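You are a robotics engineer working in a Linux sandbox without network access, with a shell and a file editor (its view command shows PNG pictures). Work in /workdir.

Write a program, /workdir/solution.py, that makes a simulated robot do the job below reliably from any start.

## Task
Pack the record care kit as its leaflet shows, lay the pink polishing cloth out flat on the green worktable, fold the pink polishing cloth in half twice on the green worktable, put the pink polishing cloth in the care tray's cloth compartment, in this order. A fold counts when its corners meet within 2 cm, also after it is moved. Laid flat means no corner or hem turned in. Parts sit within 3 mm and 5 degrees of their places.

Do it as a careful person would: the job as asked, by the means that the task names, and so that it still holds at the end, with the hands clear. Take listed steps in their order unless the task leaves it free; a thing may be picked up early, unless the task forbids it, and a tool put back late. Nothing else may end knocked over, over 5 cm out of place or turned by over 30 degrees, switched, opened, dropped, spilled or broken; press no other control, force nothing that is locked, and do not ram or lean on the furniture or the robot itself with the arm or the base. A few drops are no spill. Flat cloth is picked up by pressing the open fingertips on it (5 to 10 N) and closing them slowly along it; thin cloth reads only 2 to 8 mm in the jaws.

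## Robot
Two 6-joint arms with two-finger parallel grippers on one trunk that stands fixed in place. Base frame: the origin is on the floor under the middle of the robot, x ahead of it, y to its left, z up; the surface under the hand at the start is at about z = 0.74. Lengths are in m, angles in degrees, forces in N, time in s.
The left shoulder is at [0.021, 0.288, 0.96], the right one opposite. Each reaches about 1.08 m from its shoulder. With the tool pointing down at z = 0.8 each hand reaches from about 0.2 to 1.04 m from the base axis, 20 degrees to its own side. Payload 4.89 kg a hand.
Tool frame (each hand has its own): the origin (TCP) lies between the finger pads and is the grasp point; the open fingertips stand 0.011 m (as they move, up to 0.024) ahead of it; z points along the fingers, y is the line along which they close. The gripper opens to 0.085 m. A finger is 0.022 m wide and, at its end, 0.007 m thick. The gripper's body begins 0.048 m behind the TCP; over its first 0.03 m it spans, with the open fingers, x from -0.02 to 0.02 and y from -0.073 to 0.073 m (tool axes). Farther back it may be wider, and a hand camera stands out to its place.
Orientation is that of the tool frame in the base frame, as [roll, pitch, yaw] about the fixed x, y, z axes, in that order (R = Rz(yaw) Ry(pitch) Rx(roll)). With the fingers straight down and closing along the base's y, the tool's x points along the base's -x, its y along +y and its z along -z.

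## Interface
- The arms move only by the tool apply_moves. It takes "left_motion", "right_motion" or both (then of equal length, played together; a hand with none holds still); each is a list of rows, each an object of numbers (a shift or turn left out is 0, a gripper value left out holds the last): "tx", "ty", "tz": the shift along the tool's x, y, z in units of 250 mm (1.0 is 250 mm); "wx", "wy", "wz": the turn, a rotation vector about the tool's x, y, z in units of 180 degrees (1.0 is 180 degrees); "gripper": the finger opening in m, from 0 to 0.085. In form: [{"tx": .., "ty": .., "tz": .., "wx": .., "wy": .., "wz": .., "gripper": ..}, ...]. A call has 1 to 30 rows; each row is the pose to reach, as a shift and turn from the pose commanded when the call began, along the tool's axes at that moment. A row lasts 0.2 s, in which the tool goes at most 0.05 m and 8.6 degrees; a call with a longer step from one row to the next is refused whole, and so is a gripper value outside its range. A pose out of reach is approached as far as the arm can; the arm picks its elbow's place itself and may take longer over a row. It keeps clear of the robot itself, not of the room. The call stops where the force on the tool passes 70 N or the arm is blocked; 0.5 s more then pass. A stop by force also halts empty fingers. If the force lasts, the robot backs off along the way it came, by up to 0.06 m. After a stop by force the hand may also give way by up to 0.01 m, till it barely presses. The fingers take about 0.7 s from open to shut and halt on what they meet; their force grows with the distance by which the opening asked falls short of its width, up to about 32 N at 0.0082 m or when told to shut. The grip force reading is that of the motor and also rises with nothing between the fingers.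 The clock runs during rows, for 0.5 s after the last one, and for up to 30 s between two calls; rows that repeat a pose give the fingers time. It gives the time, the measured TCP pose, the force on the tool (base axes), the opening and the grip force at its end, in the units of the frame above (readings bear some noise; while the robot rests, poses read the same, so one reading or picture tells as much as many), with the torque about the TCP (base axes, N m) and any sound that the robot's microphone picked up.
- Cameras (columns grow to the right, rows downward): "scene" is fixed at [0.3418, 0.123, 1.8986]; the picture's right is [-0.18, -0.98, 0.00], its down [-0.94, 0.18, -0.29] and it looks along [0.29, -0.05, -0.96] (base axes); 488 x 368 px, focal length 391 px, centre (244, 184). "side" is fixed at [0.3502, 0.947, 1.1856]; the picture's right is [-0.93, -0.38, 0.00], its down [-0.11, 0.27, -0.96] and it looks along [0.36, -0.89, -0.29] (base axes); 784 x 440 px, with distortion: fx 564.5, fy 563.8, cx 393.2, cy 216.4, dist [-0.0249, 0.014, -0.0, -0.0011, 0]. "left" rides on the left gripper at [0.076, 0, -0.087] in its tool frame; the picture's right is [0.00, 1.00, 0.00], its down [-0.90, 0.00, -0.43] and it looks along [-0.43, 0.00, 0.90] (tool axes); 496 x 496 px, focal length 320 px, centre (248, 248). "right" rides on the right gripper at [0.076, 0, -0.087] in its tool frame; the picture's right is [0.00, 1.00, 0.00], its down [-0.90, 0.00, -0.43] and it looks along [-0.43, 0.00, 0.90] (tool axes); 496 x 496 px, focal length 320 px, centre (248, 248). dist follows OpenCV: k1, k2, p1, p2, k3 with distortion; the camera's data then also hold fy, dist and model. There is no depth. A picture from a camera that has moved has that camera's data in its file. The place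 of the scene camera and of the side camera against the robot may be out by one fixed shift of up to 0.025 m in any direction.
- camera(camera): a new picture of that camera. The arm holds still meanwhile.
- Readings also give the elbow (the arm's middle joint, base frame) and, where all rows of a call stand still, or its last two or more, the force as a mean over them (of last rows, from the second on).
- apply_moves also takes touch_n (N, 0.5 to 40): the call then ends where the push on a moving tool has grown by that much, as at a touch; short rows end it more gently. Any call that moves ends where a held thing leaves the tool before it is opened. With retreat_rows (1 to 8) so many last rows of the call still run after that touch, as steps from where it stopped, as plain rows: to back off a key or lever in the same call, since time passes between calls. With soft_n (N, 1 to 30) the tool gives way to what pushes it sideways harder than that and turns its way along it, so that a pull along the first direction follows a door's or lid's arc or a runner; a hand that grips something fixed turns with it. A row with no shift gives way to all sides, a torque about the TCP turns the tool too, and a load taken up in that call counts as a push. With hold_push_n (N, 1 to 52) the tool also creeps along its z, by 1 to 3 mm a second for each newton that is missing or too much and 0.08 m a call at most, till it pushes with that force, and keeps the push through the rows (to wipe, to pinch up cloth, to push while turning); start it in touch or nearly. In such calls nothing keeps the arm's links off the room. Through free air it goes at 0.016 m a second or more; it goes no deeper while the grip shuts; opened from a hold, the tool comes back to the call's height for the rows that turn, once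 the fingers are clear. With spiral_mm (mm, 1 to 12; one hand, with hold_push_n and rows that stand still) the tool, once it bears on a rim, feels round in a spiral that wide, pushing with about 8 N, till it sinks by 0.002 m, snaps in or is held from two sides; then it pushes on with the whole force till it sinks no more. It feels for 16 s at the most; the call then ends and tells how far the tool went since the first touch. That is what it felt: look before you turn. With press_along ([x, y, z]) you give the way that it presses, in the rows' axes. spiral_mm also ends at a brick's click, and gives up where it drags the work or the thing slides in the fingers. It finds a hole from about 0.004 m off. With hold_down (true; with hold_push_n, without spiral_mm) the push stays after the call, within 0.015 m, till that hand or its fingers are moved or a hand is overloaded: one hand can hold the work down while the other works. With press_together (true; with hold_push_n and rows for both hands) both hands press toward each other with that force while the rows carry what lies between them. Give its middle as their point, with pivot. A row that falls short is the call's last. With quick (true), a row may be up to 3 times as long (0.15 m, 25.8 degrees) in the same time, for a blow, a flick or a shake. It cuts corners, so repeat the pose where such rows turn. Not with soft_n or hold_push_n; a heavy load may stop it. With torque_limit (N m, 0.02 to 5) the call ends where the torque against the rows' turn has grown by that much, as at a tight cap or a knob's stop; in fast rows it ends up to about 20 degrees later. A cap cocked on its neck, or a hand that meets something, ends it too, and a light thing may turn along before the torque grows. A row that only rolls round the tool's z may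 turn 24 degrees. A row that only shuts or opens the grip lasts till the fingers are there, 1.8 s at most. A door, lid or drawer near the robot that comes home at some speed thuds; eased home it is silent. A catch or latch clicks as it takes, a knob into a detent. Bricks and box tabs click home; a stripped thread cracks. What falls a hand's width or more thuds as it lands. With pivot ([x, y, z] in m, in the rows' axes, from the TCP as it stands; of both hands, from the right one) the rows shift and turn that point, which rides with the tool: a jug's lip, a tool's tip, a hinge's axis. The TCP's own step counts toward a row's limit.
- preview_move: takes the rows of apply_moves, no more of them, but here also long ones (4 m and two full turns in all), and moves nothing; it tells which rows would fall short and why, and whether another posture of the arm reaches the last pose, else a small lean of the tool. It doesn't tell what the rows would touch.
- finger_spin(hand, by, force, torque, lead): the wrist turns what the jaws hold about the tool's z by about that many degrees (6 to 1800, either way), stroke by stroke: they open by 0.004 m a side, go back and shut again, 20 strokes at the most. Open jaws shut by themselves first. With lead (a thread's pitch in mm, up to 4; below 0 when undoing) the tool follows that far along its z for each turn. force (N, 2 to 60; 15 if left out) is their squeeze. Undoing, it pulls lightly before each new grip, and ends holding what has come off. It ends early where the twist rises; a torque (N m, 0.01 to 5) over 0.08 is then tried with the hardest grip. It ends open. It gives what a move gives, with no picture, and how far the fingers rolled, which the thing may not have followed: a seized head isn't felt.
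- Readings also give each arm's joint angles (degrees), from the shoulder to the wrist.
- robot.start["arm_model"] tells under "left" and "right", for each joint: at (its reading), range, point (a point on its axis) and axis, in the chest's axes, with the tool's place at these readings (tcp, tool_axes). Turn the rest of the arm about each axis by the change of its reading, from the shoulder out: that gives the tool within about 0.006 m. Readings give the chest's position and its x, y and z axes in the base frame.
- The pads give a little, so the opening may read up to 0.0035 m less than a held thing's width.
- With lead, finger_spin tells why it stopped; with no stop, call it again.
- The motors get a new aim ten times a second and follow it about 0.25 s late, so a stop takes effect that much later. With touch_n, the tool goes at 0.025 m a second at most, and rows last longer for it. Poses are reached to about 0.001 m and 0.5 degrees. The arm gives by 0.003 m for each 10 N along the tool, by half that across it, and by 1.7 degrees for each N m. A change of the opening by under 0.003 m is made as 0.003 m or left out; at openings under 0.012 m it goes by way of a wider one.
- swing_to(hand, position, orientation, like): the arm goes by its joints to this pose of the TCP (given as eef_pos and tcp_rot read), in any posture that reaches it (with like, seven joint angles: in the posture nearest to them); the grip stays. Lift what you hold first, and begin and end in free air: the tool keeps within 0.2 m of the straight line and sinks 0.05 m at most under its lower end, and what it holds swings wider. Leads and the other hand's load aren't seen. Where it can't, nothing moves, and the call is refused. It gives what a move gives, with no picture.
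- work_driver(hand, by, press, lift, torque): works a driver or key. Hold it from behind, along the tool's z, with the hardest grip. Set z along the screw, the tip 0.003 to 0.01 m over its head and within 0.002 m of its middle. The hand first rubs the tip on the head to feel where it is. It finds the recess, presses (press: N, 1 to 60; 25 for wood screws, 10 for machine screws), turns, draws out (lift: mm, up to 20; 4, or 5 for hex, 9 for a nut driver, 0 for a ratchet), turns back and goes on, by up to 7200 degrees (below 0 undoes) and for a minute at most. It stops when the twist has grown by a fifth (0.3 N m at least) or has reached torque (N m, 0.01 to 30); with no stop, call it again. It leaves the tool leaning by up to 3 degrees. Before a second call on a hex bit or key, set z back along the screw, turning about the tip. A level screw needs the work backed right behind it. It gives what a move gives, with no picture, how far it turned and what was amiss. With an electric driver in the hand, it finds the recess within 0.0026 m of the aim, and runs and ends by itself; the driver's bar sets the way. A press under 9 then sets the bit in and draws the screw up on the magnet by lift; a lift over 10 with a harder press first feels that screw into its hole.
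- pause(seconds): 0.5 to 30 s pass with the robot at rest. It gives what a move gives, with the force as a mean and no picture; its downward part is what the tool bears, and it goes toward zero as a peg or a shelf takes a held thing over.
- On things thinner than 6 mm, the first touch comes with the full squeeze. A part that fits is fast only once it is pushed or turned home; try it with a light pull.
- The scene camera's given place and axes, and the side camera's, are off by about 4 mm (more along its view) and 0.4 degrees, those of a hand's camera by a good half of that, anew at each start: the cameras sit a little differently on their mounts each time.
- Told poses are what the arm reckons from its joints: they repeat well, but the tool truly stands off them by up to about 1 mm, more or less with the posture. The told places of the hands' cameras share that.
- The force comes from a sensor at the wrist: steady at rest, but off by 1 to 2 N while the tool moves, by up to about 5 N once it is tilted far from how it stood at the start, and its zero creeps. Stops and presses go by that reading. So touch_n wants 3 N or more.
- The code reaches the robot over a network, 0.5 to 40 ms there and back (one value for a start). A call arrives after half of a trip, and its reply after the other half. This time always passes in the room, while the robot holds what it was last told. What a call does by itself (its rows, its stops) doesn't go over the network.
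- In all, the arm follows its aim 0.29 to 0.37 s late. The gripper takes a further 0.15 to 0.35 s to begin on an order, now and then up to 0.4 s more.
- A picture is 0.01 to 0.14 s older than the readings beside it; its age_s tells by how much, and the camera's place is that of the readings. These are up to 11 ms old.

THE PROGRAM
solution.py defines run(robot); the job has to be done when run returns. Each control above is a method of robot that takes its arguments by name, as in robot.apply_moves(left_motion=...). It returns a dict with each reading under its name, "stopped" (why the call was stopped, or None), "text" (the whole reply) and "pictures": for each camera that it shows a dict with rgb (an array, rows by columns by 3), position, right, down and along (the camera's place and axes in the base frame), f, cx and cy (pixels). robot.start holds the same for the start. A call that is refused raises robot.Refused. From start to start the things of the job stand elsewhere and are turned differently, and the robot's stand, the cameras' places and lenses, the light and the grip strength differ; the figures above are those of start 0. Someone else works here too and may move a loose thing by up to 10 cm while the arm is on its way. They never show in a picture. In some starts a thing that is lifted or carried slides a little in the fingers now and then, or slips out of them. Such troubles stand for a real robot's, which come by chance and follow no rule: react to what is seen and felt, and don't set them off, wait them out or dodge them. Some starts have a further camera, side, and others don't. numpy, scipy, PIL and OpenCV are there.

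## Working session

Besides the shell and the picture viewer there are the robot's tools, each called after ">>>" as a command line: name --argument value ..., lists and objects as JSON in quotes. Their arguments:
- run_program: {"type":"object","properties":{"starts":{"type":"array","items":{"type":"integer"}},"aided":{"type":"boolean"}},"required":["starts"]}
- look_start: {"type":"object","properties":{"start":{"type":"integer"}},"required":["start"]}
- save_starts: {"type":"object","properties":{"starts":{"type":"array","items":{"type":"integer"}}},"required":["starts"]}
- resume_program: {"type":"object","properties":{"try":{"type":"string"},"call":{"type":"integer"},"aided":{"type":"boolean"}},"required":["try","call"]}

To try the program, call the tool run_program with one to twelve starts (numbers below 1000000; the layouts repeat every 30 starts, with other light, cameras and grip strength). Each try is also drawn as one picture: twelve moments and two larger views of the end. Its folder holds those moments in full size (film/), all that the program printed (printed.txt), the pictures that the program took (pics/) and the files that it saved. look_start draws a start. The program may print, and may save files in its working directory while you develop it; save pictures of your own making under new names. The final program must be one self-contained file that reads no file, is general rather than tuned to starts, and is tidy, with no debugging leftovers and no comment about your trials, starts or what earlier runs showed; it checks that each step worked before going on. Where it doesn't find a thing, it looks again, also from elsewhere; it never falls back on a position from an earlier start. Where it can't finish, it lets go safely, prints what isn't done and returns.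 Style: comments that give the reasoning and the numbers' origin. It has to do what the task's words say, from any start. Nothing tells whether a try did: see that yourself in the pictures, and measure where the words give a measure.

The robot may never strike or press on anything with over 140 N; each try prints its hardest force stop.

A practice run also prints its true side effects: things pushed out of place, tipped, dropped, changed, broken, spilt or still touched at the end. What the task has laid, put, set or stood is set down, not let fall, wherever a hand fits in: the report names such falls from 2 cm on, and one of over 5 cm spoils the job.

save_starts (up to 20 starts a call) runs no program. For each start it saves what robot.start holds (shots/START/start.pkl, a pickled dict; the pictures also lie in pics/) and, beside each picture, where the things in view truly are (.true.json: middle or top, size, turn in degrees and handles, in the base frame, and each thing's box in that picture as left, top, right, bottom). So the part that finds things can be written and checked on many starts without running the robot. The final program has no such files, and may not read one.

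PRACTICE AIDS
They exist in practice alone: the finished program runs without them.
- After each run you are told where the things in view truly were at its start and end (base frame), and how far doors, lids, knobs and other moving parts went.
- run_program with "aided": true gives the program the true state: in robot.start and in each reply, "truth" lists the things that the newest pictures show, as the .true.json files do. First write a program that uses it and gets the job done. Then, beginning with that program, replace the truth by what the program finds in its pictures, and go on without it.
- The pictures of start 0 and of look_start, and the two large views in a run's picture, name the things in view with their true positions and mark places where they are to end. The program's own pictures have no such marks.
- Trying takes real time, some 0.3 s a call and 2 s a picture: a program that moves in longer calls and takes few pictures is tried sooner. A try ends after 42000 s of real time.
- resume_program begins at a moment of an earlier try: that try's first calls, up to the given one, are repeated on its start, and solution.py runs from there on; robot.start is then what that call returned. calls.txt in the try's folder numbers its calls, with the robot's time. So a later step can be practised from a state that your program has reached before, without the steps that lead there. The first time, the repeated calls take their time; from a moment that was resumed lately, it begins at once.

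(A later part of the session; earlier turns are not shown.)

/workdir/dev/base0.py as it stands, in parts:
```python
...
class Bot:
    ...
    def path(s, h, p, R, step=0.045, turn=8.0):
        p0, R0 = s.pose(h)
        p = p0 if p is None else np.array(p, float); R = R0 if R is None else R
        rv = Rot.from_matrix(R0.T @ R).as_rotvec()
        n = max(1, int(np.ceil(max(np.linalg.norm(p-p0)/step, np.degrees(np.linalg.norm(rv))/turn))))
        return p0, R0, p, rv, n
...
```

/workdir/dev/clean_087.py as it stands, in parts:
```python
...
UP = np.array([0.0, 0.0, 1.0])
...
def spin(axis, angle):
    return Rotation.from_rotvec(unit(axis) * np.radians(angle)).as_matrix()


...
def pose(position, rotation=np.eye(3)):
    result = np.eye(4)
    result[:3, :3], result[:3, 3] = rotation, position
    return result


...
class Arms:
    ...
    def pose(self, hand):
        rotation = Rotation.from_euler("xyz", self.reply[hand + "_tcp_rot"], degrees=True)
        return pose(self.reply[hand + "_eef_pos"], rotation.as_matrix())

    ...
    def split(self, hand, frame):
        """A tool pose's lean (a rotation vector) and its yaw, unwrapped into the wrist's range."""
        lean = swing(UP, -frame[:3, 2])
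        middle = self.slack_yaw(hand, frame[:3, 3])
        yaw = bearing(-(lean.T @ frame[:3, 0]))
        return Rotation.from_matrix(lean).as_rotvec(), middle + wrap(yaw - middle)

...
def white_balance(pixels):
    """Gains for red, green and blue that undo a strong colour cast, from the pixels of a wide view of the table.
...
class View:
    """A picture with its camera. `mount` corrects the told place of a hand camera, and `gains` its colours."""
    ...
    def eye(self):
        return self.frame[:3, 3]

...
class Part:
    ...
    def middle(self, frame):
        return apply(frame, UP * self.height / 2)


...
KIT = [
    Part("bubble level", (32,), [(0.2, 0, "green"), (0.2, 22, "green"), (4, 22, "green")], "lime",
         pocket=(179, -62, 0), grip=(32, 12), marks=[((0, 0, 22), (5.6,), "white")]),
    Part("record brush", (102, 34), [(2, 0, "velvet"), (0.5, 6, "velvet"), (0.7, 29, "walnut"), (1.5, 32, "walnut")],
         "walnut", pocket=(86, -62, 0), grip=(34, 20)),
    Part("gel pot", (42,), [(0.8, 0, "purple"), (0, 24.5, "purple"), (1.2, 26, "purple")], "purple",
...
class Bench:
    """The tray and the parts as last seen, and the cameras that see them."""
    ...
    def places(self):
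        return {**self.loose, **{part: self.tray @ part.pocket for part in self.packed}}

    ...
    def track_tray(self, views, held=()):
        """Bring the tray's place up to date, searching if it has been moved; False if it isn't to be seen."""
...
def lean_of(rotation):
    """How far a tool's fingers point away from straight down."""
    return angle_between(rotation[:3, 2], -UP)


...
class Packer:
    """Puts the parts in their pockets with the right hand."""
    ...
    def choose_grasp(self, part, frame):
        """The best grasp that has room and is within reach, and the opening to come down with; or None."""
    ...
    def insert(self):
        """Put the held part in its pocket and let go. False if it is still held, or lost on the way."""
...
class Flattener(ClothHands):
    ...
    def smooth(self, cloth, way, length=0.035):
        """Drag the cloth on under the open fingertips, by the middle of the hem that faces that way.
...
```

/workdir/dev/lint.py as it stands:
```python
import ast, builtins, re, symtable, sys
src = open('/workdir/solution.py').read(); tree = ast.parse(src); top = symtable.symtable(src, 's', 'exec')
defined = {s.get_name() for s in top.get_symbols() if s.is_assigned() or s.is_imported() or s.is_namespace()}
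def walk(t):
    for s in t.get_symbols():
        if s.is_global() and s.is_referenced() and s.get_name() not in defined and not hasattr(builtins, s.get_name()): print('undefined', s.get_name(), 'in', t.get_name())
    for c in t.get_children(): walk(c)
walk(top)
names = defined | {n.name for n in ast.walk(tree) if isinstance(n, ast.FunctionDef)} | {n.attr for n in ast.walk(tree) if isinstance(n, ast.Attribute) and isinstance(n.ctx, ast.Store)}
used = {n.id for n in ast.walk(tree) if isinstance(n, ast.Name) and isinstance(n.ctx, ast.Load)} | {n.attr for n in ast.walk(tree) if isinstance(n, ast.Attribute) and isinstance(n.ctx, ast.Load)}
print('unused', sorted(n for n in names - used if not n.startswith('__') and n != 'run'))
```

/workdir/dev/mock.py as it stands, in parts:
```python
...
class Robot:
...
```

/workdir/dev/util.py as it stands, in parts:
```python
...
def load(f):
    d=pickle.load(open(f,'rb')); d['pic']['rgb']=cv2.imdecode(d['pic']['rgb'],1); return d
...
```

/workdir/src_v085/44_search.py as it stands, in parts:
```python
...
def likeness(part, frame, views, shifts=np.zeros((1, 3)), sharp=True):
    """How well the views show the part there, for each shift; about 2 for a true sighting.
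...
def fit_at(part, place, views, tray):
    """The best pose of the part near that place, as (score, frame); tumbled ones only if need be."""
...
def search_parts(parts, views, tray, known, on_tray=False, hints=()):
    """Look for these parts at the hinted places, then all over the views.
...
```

```bash
cd /workdir; sed -n 112,185p src/44_search.py; cat > /tmp/sc2.py <<'E'
import sys,runpy,json,numpy as np
from PIL import Image
sys.path.insert(0,'/workdir/dev'); from mock import *
r=Robot(15); T={t['name']:t for t in r.truth}['record care tray']
G=runpy.run_path('/workdir/dev/clean_087.py'); globals().update({k:v for k,v in G.items() if not k.startswith('__')})
def view(n,g=None):
    b='/workdir/runs/085_start1035/pics/%s_right'%n; p=json.load(open(b+'.json')); p['rgb']=np.array(Image.open(b+'.png').convert('RGB'))
    return View(p,opening=.085) if g is None else View(p,np.eye(4),.085,g)
import glob; first=sorted(glob.glob('/workdir/runs/085_start1035/pics/*_right.json')); n0=[f.split('/')[-1][:3] for f in first if not f.split('/')[-1].startswith('000')][0]
V=view(n0); g=white_balance(V.smooth[V.clear>0]); V=view('095',g)
b=Bench(r); b.tray=pose([*T['centre'][:2],0],spin(UP,T['yaw'])); b.packed=list(KIT[:3]); p=Packer(b); part=KIT[3]
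b.track_tray([V]); fr=search_parts([part],[V],b.tray,b.places(),hints=[np.array([.681,-.391])]).get(part)
print('found',fr is not None)
if fr is None: fr=fit_at(part,np.array([.681,-.391,.776]),[V],b.tray)[1]
b.loose={part:fr}; c=p.choose_grasp(part,fr)
print(part.middle(fr).round(3),fr[:3,:3].round(1),likeness(part,fr,[V]),c and ((fr@c[0].frame)[:3,3].round(3),round(c[0].width,3),c[1],round(lean_of(fr@c[0].frame))))
E
timeout 15 python /tmp/sc2.py
```

```text
    heat = np.sort(heats, axis=0)[-2:].mean(0) * allowed
    peaks = []
    while len(peaks) < count and heat.max() > 0.05:
        peaks.append((heat.max(), plan.place(np.unravel_index(heat.argmax(), plan.shape))))
        heat[dist(plan.points, peaks[-1][1]) < part.radius + 0.012] = 0
    return [place for _, place in peaks]


def grounds_at(place, tray):
    """The heights on which something may rest there."""
    beyond = outside(TRAY_SIZE, apply(inverse(tray), [*place[:2], 0]))
    return (TABLE_Z, BOARD_Z) if beyond > 0.01 else (BOARD_Z, POCKET_FLOOR, FOAM_TOP, TRAY_TOP)


def table_outline(views, plan):
    """Where the table top is: the hull of everything green that lies at its height."""
    green = np.zeros(plan.shape, bool)
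    for view in views:
        image, seen = plan.straighten(view, view.odds("table"), TABLE_Z)
        green |= ndimage.binary_opening(seen & (image > 0.7), iterations=3)
    mask = np.zeros(plan.shape, np.uint8)
    if green.any():
        cv2.fillConvexPoly(mask, cv2.convexHull(np.argwhere(green)[:, ::-1].astype(np.int32)), 1)
    return mask > 0


def fit_at(part, place, views, tray):
    """The best pose of the part near that place, as (score, frame); tumbled ones only if need be."""
    grounds = grounds_at(place, tray)
    shifts = square_of_shifts(0.012 + 0.25 * max(part.height, part.size.max()), 0.003)
    fits = []
    for tumbled in (False, True):
        frames = [resting(part, place, rotation, np.mean(grounds)) for rotation in attitudes(part, tumbled)]
        fits.append(fit_part(part, [frame for _, frame in slide(part, frames, views, shifts)[:3]], views, grounds))
        if fits[-1][0] > SURE:
            break
    return max(fits, key=lambda fit: fit[0])


def search_parts(parts, views, tray, known, on_tray=False, hints=()):
    """Look for these parts at the hinted places, then all over the views.

    Two parts can't share a place, so the best fits go first.
    """
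    plan = Plan(*WORK_AREA, 0.003)
    points = np.dstack([plan.points, np.full(plan.shape, BOARD_Z + 0.02)])
    allowed = table_outline(views, plan) & (on_tray | (outside(TRAY_SIZE, apply(inverse(tray), points)) > 0.003))

    def occupy(part, frame):
        near = dist(points, frame[:3, 3]) < 0.1
        allowed[near] &= part.distance(apply(inverse(frame), points[near])) > 0.004

    for other, frame in known.items():
        occupy(other, frame)
    sightings = []
    # Grey, black and brown are also the colours of glare and shade, so those parts come last.
    for part in sorted(parts, key=lambda part: {"velvet": 1, "silver": 2, "black": 3}.get(part.colours[0], 0)):
        for place in [*hints, *colour_peaks(part, views, plan, allowed, 4)]:
            score, frame = fit_at(part, place, views, tray)
            sightings.append((score, part, frame))
            if score > SURE:
                occupy(part, frame)
                break
    found = {}
    for score, part, frame in sorted(sightings, key=lambda sighting: -sighting[0]):
        free = all(dist(other.middle(there), part.middle(frame)) > 0.35 * (part.size.min() + other.size.min())
                   for other, there in {**known, **found}.items())
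        if score > DOUBTFUL and part not in found and free:
            found[part] = frame
    return found




found False
[ 0.685 -0.393  0.769] [[-0.2  1.  -0. ]
 [ 1.   0.2 -0. ]
 [-0.  -0.  -1. ]] [1.26477655] (array([ 0.685, -0.392,  0.782]), np.float64(0.066), np.float64(0.082), 2)
```

>>> run_program --starts '[1046,1047,1048,1049,1050,1051]'

```text
start 1046: the program ran to its end; ended at 543 s after 372 calls; force stops 0; side effects: none; picture: runs/087_start1046/film.png
truly, at the start (base frame, m): record care tray middle [0.577, -0.25, 0.761], turned -90.0 degrees; blue cleaner bottle middle [0.481, 0.044, 0.758], turned -3.0 degrees; orange cleaner bottle middle [0.451, -0.449, 0.776], turned 47.0 degrees; yellow stylus brush middle [0.418, -0.138, 0.774], turned 32.0 degrees; silver record weight middle [0.364, 0.038, 0.759], turned 13.0 degrees; black stylus scale middle [0.365, -0.415, 0.76], turned -84.0 degrees; walnut record brush middle [0.365, -0.29, 0.765], turned -94.0 degrees; green bubble level middle [0.319, -0.107, 0.756], turned -114.0 degrees; brass spindle adapter middle [0.433, -0.375, 0.765], turned -59.0 degrees; red stylus box middle [0.43, -0.198, 0.762], turned -85.0 degrees; purple stylus gel pot middle [0.433, -0.282, 0.762], turned -95.0 degrees; pink polishing cloth middle [0.634, 0.338, 0.756], its own corners [[0.616, 0.438, 0.741], [0.641, 0.359, 0.741], [0.727, 0.282, 0.741], [0.554, 0.308, 0.741]], 33% lying open; green worktable top [0.62, -0.23, 0.74], turned -90.0 degrees; care tray's cloth compartment top [0.577, -0.129, 0.755], turned -90.0 degrees; beige work board middle [0.505, -0.25, 0.744], turned -90.0 degrees
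truly, at the end (base frame, m): record care tray middle [0.574, -0.249, 0.761], turned -91.0 degrees; blue cleaner bottle middle [0.631, -0.305, 0.802], turned 6.0 degrees; orange cleaner bottle middle [0.631, -0.366, 0.782], turned 30.0 degrees; yellow stylus brush middle [0.629, -0.425, 0.78], turned 39.0 degrees; silver record weight middle [0.572, -0.314, 0.774], turned 13.0 degrees; black stylus scale middle [0.572, -0.408, 0.766], turned -91.0 degrees; walnut record brush middle [0.511, -0.333, 0.772], turned 89.0 degrees; green bubble level middle [0.509, -0.427, 0.766], turned 152.0 degrees; brass spindle adapter middle [0.632, -0.245, 0.771], turned 31.0 degrees; red stylus box middle [0.572, -0.242, 0.768], turned -1.0 degrees; purple stylus gel pot middle [0.515, -0.243, 0.768], turned 10.0 degrees; pink polishing cloth middle [0.571, -0.14, 0.759], its own corners [[0.505, -0.088, 0.76], [0.507, -0.082, 0.759], [0.507, -0.084, 0.756], [0.503, -0.094, 0.756]], 26% lying open; green worktable top [0.62, -0.23, 0.74], turned -90.0 degrees; care tray's cloth compartment top [0.575, -0.128, 0.755], turned -91.0 degrees; beige work board middle [0.505, -0.25, 0.744], turned -90.0 degrees
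The kit is packed, and the cloth lies folded twice in its compartment.

start 1047: the program ran to its end; ended at 432 s after 289 calls; force stops 0; side effects: none; picture: runs/087_start1047/film.png
truly, at the start (base frame, m): record care tray middle [0.627, -0.2, 0.761], turned -90.0 degrees; blue cleaner bottle middle [0.431, 0.143, 0.788], turned 63.0 degrees; orange cleaner bottle middle [0.488, -0.399, 0.776], turned 5.0 degrees; yellow stylus brush middle [0.48, -0.082, 0.774], turned -90.0 degrees; silver record weight middle [0.519, 0.099, 0.759], turned 47.0 degrees; black stylus scale middle [0.415, -0.442, 0.756], turned -147.0 degrees; walnut record brush middle [0.415, -0.24, 0.765], turned -94.0 degrees; green bubble level middle [0.373, -0.13, 0.757], turned -163.0 degrees; brass spindle adapter middle [0.48, -0.31, 0.765], turned -88.0 degrees; red stylus box middle [0.48, -0.148, 0.762], turned -85.0 degrees; purple stylus gel pot middle [0.483, -0.232, 0.762], turned -95.0 degrees; pink polishing cloth middle [0.692, 0.346, 0.76], its own corners [[0.702, 0.458, 0.741], [0.699, 0.364, 0.741], [0.774, 0.281, 0.741], [0.594, 0.339, 0.742]], 32% lying open; green worktable top [0.67, -0.18, 0.74], turned -90.0 degrees; care tray's cloth compartment top [0.627, -0.079, 0.755], turned -90.0 degrees; beige work board middle [0.555, -0.2, 0.744], turned -90.0 degrees
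truly, at the end (base frame, m): record care tray middle [0.627, -0.2, 0.761], turned -90.0 degrees; blue cleaner bottle middle [0.685, -0.255, 0.802], turned 81.0 degrees; orange cleaner bottle middle [0.685, -0.317, 0.782], turned -13.0 degrees; yellow stylus brush middle [0.685, -0.375, 0.78], turned -138.0 degrees; silver record weight middle [0.625, -0.265, 0.774], turned 42.0 degrees; black stylus scale middle [0.627, -0.36, 0.766], turned -90.0 degrees; walnut record brush middle [0.564, -0.287, 0.771], turned 90.0 degrees; green bubble level middle [0.565, -0.38, 0.766], turned 107.0 degrees; brass spindle adapter middle [0.685, -0.195, 0.771], turned 1.0 degrees; red stylus box middle [0.625, -0.193, 0.768], turned 0.0 degrees; purple stylus gel pot middle [0.567, -0.195, 0.768], turned 10.0 degrees; pink polishing cloth middle [0.618, -0.095, 0.759], its own corners [[0.549, -0.044, 0.761], [0.551, -0.042, 0.761], [0.548, -0.045, 0.756], [0.547, -0.052, 0.756]], 26% lying open; green worktable top [0.67, -0.18, 0.74], turned -90.0 degrees; care tray's cloth compartment top [0.627, -0.079, 0.755], turned -90.0 degrees; beige work board middle [0.555, -0.2, 0.744], turned -90.0 degrees
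truly, parts that move: white fan box inner wall turns from 90 (shut) to 0 (open) degrees: 0 at the start, 0 to 0 on the way, 0 at the end
The kit is packed, and the cloth lies folded twice in its compartment.

start 1048: the program ran to its end; ended at 418 s after 269 calls; force stops 0; side effects: none; picture: runs/087_start1048/film.png
truly, at the start (base frame, m): record care tray middle [0.62, -0.322, 0.761], turned 88.0 degrees; blue cleaner bottle middle [0.474, 0.126, 0.788], turned -115.0 degrees; orange cleaner bottle middle [0.489, -0.342, 0.776], turned 34.0 degrees; yellow stylus brush middle [0.484, -0.027, 0.774], turned -91.0 degrees; silver record weight middle [0.373, 0.142, 0.759], turned 5.0 degrees; black stylus scale middle [0.435, -0.363, 0.76], turned -85.0 degrees; walnut record brush middle [0.416, -0.184, 0.765], turned -95.0 degrees; green bubble level middle [0.418, -0.069, 0.76], turned -92.0 degrees; brass spindle adapter middle [0.479, -0.255, 0.765], turned -89.0 degrees; red stylus box middle [0.486, -0.122, 0.762], turned -24.0 degrees; purple stylus gel pot middle [0.484, -0.177, 0.762], turned -96.0 degrees; pink polishing cloth middle [0.744, 0.413, 0.757], its own corners [[0.705, 0.526, 0.741], [0.757, 0.466, 0.743], [0.851, 0.405, 0.741], [0.665, 0.339, 0.741]], 35% lying open; green worktable top [0.67, -0.13, 0.74], turned -90.0 degrees; care tray's cloth compartment top [0.617, -0.443, 0.755], turned 88.0 degrees; beige work board middle [0.556, -0.147, 0.744], turned -91.0 degrees
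truly, at the end (base frame, m): record care tray middle [0.62, -0.322, 0.761], turned 88.0 degrees; blue cleaner bottle middle [0.563, -0.265, 0.802], turned 93.0 degrees; orange cleaner bottle middle [0.565, -0.202, 0.782], turned -177.0 degrees; yellow stylus brush middle [0.567, -0.145, 0.78], turned 12.0 degrees; silver record weight middle [0.624, -0.257, 0.774], turned 8.0 degrees; black stylus scale middle [0.625, -0.162, 0.766], turned 88.0 degrees; walnut record brush middle [0.684, -0.237, 0.771], turned -92.0 degrees; green bubble level middle [0.687, -0.144, 0.766], turned -4.0 degrees; brass spindle adapter middle [0.561, -0.325, 0.771], turned -179.0 degrees; red stylus box middle [0.621, -0.329, 0.768], turned 178.0 degrees; purple stylus gel pot middle [0.68, -0.328, 0.768], turned 171.0 degrees; pink polishing cloth middle [0.61, -0.446, 0.759], its own corners [[0.675, -0.389, 0.761], [0.678, -0.395, 0.761], [0.676, -0.391, 0.757], [0.669, -0.386, 0.756]], 26% lying open; green worktable top [0.67, -0.13, 0.74], turned -90.0 degrees; care tray's cloth compartment top [0.616, -0.443, 0.755], turned 88.0 degrees; beige work board middle [0.556, -0.147, 0.744], turned -91.0 degrees
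The kit is packed, and the cloth lies folded twice in its compartment.

start 1049: the program ran to its end; ended at 415 s after 329 calls; force stops 0; side effects: none; picture: runs/087_start1049/film.png
truly, at the start (base frame, m): record care tray middle [0.577, -0.3, 0.761], turned -90.0 degrees; blue cleaner bottle middle [0.401, 0.043, 0.788], turned -83.0 degrees; orange cleaner bottle middle [0.41, -0.486, 0.776], turned -166.0 degrees; yellow stylus brush middle [0.434, -0.169, 0.774], turned 60.0 degrees; silver record weight middle [0.344, -0.116, 0.768], turned 133.0 degrees; black stylus scale middle [0.359, -0.57, 0.751], turned 39.0 degrees; walnut record brush middle [0.365, -0.34, 0.765], turned -94.0 degrees; green bubble level middle [0.321, -0.199, 0.757], turned 116.0 degrees; brass spindle adapter middle [0.436, -0.419, 0.765], turned 117.0 degrees; red stylus box middle [0.43, -0.248, 0.762], turned -85.0 degrees; purple stylus gel pot middle [0.433, -0.332, 0.762], turned -95.0 degrees; pink polishing cloth middle [0.683, 0.296, 0.759], its own corners [[0.679, 0.414, 0.742], [0.686, 0.317, 0.741], [0.768, 0.224, 0.743], [0.585, 0.285, 0.741]], 32% lying open; green worktable top [0.62, -0.28, 0.74], turned -90.0 degrees; care tray's cloth compartment top [0.577, -0.179, 0.755], turned -90.0 degrees; beige work board middle [0.505, -0.3, 0.744], turned -90.0 degrees
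truly, at the end (base frame, m): record care tray middle [0.577, -0.3, 0.761], turned -90.0 degrees; blue cleaner bottle middle [0.636, -0.354, 0.802], turned -63.0 degrees; orange cleaner bottle middle [0.635, -0.417, 0.782], turned 176.0 degrees; yellow stylus brush middle [0.636, -0.474, 0.78], turned 16.0 degrees; silver record weight middle [0.575, -0.365, 0.774], turned 126.0 degrees; black stylus scale middle [0.578, -0.46, 0.766], turned -90.0 degrees; walnut record brush middle [0.516, -0.387, 0.771], turned 90.0 degrees; green bubble level middle [0.515, -0.48, 0.766], turned 168.0 degrees; brass spindle adapter middle [0.635, -0.295, 0.771], turned -151.0 degrees; red stylus box middle [0.575, -0.293, 0.768], turned 0.0 degrees; purple stylus gel pot middle [0.517, -0.295, 0.768], turned 9.0 degrees; pink polishing cloth middle [0.57, -0.194, 0.759], its own corners [[0.502, -0.141, 0.76], [0.503, -0.14, 0.759], [0.502, -0.143, 0.756], [0.499, -0.151, 0.756]], 27% lying open; green worktable top [0.62, -0.28, 0.74], turned -90.0 degrees; care tray's cloth compartment top [0.577, -0.179, 0.755], turned -90.0 degrees; beige work board middle [0.505, -0.3, 0.744], turned -90.0 degrees
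The kit is packed, and the cloth lies folded twice in its compartment.

start 1050: the program ran to its end; ended at 556 s after 333 calls; force stops 0; side effects: none; picture: runs/087_start1050/film.png
truly, at the start (base frame, m): record care tray middle [0.677, -0.2, 0.761], turned -90.0 degrees; blue cleaner bottle middle [0.448, 0.067, 0.788], turned -36.0 degrees; orange cleaner bottle middle [0.53, -0.385, 0.776], turned -93.0 degrees; yellow stylus brush middle [0.54, -0.08, 0.774], turned -18.0 degrees; silver record weight middle [0.465, -0.03, 0.768], turned -87.0 degrees; black stylus scale middle [0.465, -0.365, 0.76], turned -84.0 degrees; walnut record brush middle [0.462, -0.221, 0.765], turned -85.0 degrees; green bubble level middle [0.448, -0.094, 0.76], turned -167.0 degrees; brass spindle adapter middle [0.53, -0.31, 0.765], turned -88.0 degrees; red stylus box middle [0.521, -0.135, 0.762], turned 92.0 degrees; purple stylus gel pot middle [0.533, -0.232, 0.762], turned -95.0 degrees; pink polishing cloth middle [0.774, 0.306, 0.758], its own corners [[0.811, 0.411, 0.741], [0.788, 0.335, 0.741], [0.833, 0.23, 0.741], [0.701, 0.235, 0.772]], 26% lying open; green worktable top [0.72, -0.18, 0.74], turned -90.0 degrees; care tray's cloth compartment top [0.677, -0.079, 0.755], turned -90.0 degrees; beige work board middle [0.605, -0.2, 0.744], turned -90.0 degrees
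truly, at the end (base frame, m): record care tray middle [0.674, -0.199, 0.761], turned -91.0 degrees; blue cleaner bottle middle [0.732, -0.255, 0.802], turned -19.0 degrees; orange cleaner bottle middle [0.731, -0.317, 0.782], turned -111.0 degrees; yellow stylus brush middle [0.73, -0.374, 0.78], turned -63.0 degrees; silver record weight middle [0.671, -0.264, 0.774], turned -86.0 degrees; black stylus scale middle [0.672, -0.359, 0.766], turned -91.0 degrees; walnut record brush middle [0.612, -0.286, 0.771], turned -91.0 degrees; green bubble level middle [0.611, -0.379, 0.766], turned 75.0 degrees; brass spindle adapter middle [0.732, -0.196, 0.771], turned 3.0 degrees; red stylus box middle [0.672, -0.192, 0.768], turned -1.0 degrees; purple stylus gel pot middle [0.614, -0.194, 0.768], turned 6.0 degrees; pink polishing cloth middle [0.553, 0.191, 0.745], its own corners [[0.595, 0.263, 0.754], [0.605, 0.259, 0.75], [0.603, 0.261, 0.746], [0.59, 0.262, 0.741]], 26% lying open; green worktable top [0.72, -0.18, 0.74], turned -90.0 degrees; care tray's cloth compartment top [0.676, -0.078, 0.755], turned -91.0 degrees; beige work board middle [0.605, -0.2, 0.744], turned -90.0 degrees
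Stopped, because the practice time is up. Not done: laying the cloth flat, folding it and stowing it.

start 1051: the program ran to its end; ended at 435 s after 284 calls; force stops 0; side effects: none; picture: runs/087_start1051/film.png
truly, at the start (base frame, m): record care tray middle [0.677, -0.2, 0.761], turned -90.0 degrees; blue cleaner bottle middle [0.556, 0.121, 0.788], turned 67.0 degrees; orange cleaner bottle middle [0.53, -0.385, 0.776], turned -93.0 degrees; yellow stylus brush middle [0.53, -0.082, 0.774], turned -90.0 degrees; silver record weight middle [0.446, -0.027, 0.768], turned 152.0 degrees; black stylus scale middle [0.465, -0.365, 0.76], turned -84.0 degrees; walnut record brush middle [0.461, -0.23, 0.765], turned -104.0 degrees; green bubble level middle [0.478, -0.118, 0.76], turned -64.0 degrees; brass spindle adapter middle [0.53, -0.31, 0.765], turned -88.0 degrees; red stylus box middle [0.53, -0.148, 0.762], turned -85.0 degrees; purple stylus gel pot middle [0.533, -0.232, 0.762], turned -95.0 degrees; pink polishing cloth middle [0.75, 0.341, 0.758], its own corners [[0.762, 0.466, 0.76], [0.75, 0.364, 0.741], [0.83, 0.269, 0.741], [0.659, 0.335, 0.741]], 32% lying open; green worktable top [0.72, -0.18, 0.74], turned -90.0 degrees; care tray's cloth compartment top [0.677, -0.079, 0.755], turned -90.0 degrees; beige work board middle [0.605, -0.2, 0.744], turned -90.0 degrees
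truly, at the end (base frame, m): record care tray middle [0.677, -0.2, 0.761], turned -90.0 degrees; blue cleaner bottle middle [0.735, -0.255, 0.802], turned 83.0 degrees; orange cleaner bottle middle [0.735, -0.317, 0.782], turned -108.0 degrees; yellow stylus brush middle [0.735, -0.374, 0.78], turned -136.0 degrees; silver record weight middle [0.674, -0.265, 0.774], turned 145.0 degrees; black stylus scale middle [0.677, -0.36, 0.766], turned -90.0 degrees; walnut record brush middle [0.616, -0.286, 0.771], turned 90.0 degrees; green bubble level middle [0.615, -0.38, 0.766], turned -162.0 degrees; brass spindle adapter middle [0.734, -0.195, 0.771], turned 2.0 degrees; red stylus box middle [0.675, -0.194, 0.768], turned 0.0 degrees; purple stylus gel pot middle [0.617, -0.195, 0.768], turned 3.0 degrees; pink polishing cloth middle [0.671, -0.094, 0.759], its own corners [[0.604, -0.038, 0.763], [0.608, -0.036, 0.759], [0.608, -0.037, 0.756], [0.604, -0.045, 0.756]], 26% lying open; green worktable top [0.72, -0.18, 0.74], turned -90.0 degrees; care tray's cloth compartment top [0.677, -0.079, 0.755], turned -90.0 degrees; beige work board middle [0.605, -0.2, 0.744], turned -90.0 degrees
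The kit is packed, and the cloth lies folded twice in its compartment.
```

```bash
cd /workdir; cp dev/clean_087.py solution.py; diff solution.py runs/087_start1046/solution.py; python dev/lint.py; python - <<'E'
import runpy, numpy as np
G=runpy.run_path('solution.py'); print('run' in G)
D={1046:((.574,-.249,-91),[[.505,-.088,.76],[.507,-.082,.759],[.507,-.084,.756],[.503,-.094,.756]],[(.509,-.427),(.511,-.333),(.515,-.243),(.572,-.408),(.572,-.314),(.572,-.242),(.629,-.425),(.631,-.366),(.631,-.305),(.632,-.245)]),
1047:((.627,-.2,-90),[[.549,-.044,.761],[.551,-.042,.761],[.548,-.045,.756],[.547,-.052,.756]],[(.565,-.38),(.564,-.287),(.567,-.195),(.627,-.36),(.625,-.265),(.625,-.193),(.685,-.375),(.685,-.317),(.685,-.255),(.685,-.195)]),
1048:((.62,-.322,88),[[.675,-.389,.761],[.678,-.395,.761],[.676,-.391,.757],[.669,-.386,.756]],[(.687,-.144),(.684,-.237),(.68,-.328),(.625,-.162),(.624,-.257),(.621,-.329),(.567,-.145),(.565,-.202),(.563,-.265),(.561,-.325)]),
1049:((.577,-.3,-90),[[.502,-.141,.76],[.503,-.14,.759],[.502,-.143,.756],[.499,-.151,.756]],[(.515,-.48),(.516,-.387),(.517,-.295),(.578,-.46),(.575,-.365),(.575,-.293),(.636,-.474),(.635,-.417),(.636,-.354),(.635,-.295)]),
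1051:((.677,-.2,-90),[[.604,-.038,.763],[.608,-.036,.759],[.608,-.037,.756],[.604,-.045,.756]],[(.615,-.38),(.616,-.286),(.617,-.195),(.677,-.36),(.674,-.265),(.675,-.194),(.735,-.374),(.735,-.317),(.735,-.255),(.734,-.195)])}
for s,(t,C,P) in D.items():
    C=np.array(C); T=G['pose']([*t[:2],0],G['spin'](G['UP'],t[2]))
    print(s,'corners %.0f'%(1000*np.linalg.norm(C[:,None]-C,axis=2).max()),'parts',[round(1000*float(np.linalg.norm(p.middle(T@p.pocket)[:2]-q)),1) for p,q in zip(G['KIT'],P)])
E
```

```text
2560a2561,2571
> 
> 
> # Practice only: end in good time before the session's deadline.
> import time as _time
> _play, _began = Arms.play, [_time.time()]
> def _timed(self, *args, **options):
>     if _began and _time.time() - _began[0] > 1690:
>         _began.clear()
>         raise GiveUp("the practice time is up")
>     return _play(self, *args, **options)
> Arms.play = _timed
unused []
True
1046 corners 13 parts [0.2, 1.0, 1.4, 0.8, 1.5, 1.0, 1.0, 1.0, 1.0, 1.0]
1047 corners 12 parts [1.0, 1.4, 1.0, 1.0, 1.0, 1.0, 1.0, 1.0, 1.0, 1.0]
1048 corners 14 parts [1.8, 1.6, 2.1, 1.2, 1.1, 1.3, 1.5, 2.3, 1.4, 1.3]
1049 corners 12 parts [1.0, 1.4, 1.0, 1.4, 1.0, 1.0, 1.0, 1.0, 1.0, 1.0]
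1051 corners 10 parts [1.0, 1.0, 1.0, 1.0, 1.4, 2.0, 0.0, 1.0, 1.0, 1.4]
```

```bash
cd /workdir; ls -la; ls dev | tail -80; wc -l solution.py; cmp solution.py dev/clean_087.py && echo same
```

```text
total 276
drwxr-xr-x  28 agent agent   4096 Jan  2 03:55 .
drwxr-xr-x  22 root  root    4096 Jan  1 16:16 ..
drwxr-xr-x   2 agent agent   4096 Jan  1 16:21 __pycache__
drwxr-xr-x   2 agent agent   4096 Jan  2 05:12 dev
-rw-r--r--   1 agent agent      0 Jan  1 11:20 log.txt
drwxr-xr-x   2 agent agent   4096 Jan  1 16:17 pics
drwxr-xr-x 423 agent agent  20480 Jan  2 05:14 runs
drwxr-xr-x  32 agent agent   4096 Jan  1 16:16 shots
-rw-r--r--   1 agent agent 138431 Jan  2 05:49 solution.py
drwxr-xr-x   2 agent agent   4096 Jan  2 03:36 src
drwxr-xr-x   2 agent agent   4096 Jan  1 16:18 src_v034
drwxr-xr-x   2 agent agent   4096 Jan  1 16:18 src_v035
drwxr-xr-x   2 agent agent   4096 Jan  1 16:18 src_v037
drwxr-xr-x   2 agent agent   4096 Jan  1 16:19 src_v040
drwxr-xr-x   2 agent agent   4096 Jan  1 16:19 src_v046
drwxr-xr-x   2 agent agent   4096 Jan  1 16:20 src_v049
drwxr-xr-x   2 agent agent   4096 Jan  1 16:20 src_v054
drwxr-xr-x   2 agent agent   4096 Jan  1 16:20 src_v055
drwxr-xr-x   2 agent agent   4096 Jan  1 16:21 src_v056
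drwxr-xr-x   2 agent agent   4096 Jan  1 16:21 src_v057
drwxr-xr-x   2 agent agent   4096 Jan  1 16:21 src_v058
drwxr-xr-x   2 agent agent   4096 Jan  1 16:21 src_v059
drwxr-xr-x   2 agent agent   4096 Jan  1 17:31 src_v060
drwxr-xr-x   2 agent agent   4096 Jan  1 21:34 src_v070
drwxr-xr-x   2 agent agent   4096 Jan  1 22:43 src_v071
drwxr-xr-x   2 agent agent   4096 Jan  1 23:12 src_v072
drwxr-xr-x   2 agent agent   4096 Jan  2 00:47 src_v075
drwxr-xr-x   2 agent agent   4096 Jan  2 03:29 src_v076
drwxr-xr-x   2 agent agent   4096 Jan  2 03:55 src_v085
drwxr-xr-x   3 agent agent   4096 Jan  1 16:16 start0
-rw-r--r--   1 agent agent    856 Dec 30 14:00 t1.py
-rw-r--r--   1 agent agent    705 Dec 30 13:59 t2.py
k5.py
k6.py
left.py
lg.sh
lib.py
lint.py
log.txt
m1.py
md.py
mine.py
mkq.py
mkr.py
mkstate.py
mock.py
mock2.py
mock3.py
mont.py
mounts.pkl
n1.py
n2.py
n3.py
ov.py
ov.sh
ov2.py
p1.py
p2.py
pc.py
pk.py
prof.py
q0.py
q1.py
qs.py
r0.py
r1.py
r2.py
raw.py
res.sh
rs.sh
s1.py
sh.py
shim.py
sl.py
sp.py
sq.py
st.py
st2.py
st3.py
st4.py
st5.py
st6.py
state.py
state2.py
sv.py
t1.py
tk.py
trace.py
tray_fit.py
tv.py
u1.py
util.py
v1.py
w0.py
w1.py
wb.py
wv.py
x1.py
x10.py
x11.py
x12.py
x2.py
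x3.py
x4.py
x5.py
x6.py
x7.py
x8.py
x9.py
zh.py
zs.py
zz.py
2560 solution.py
same
```

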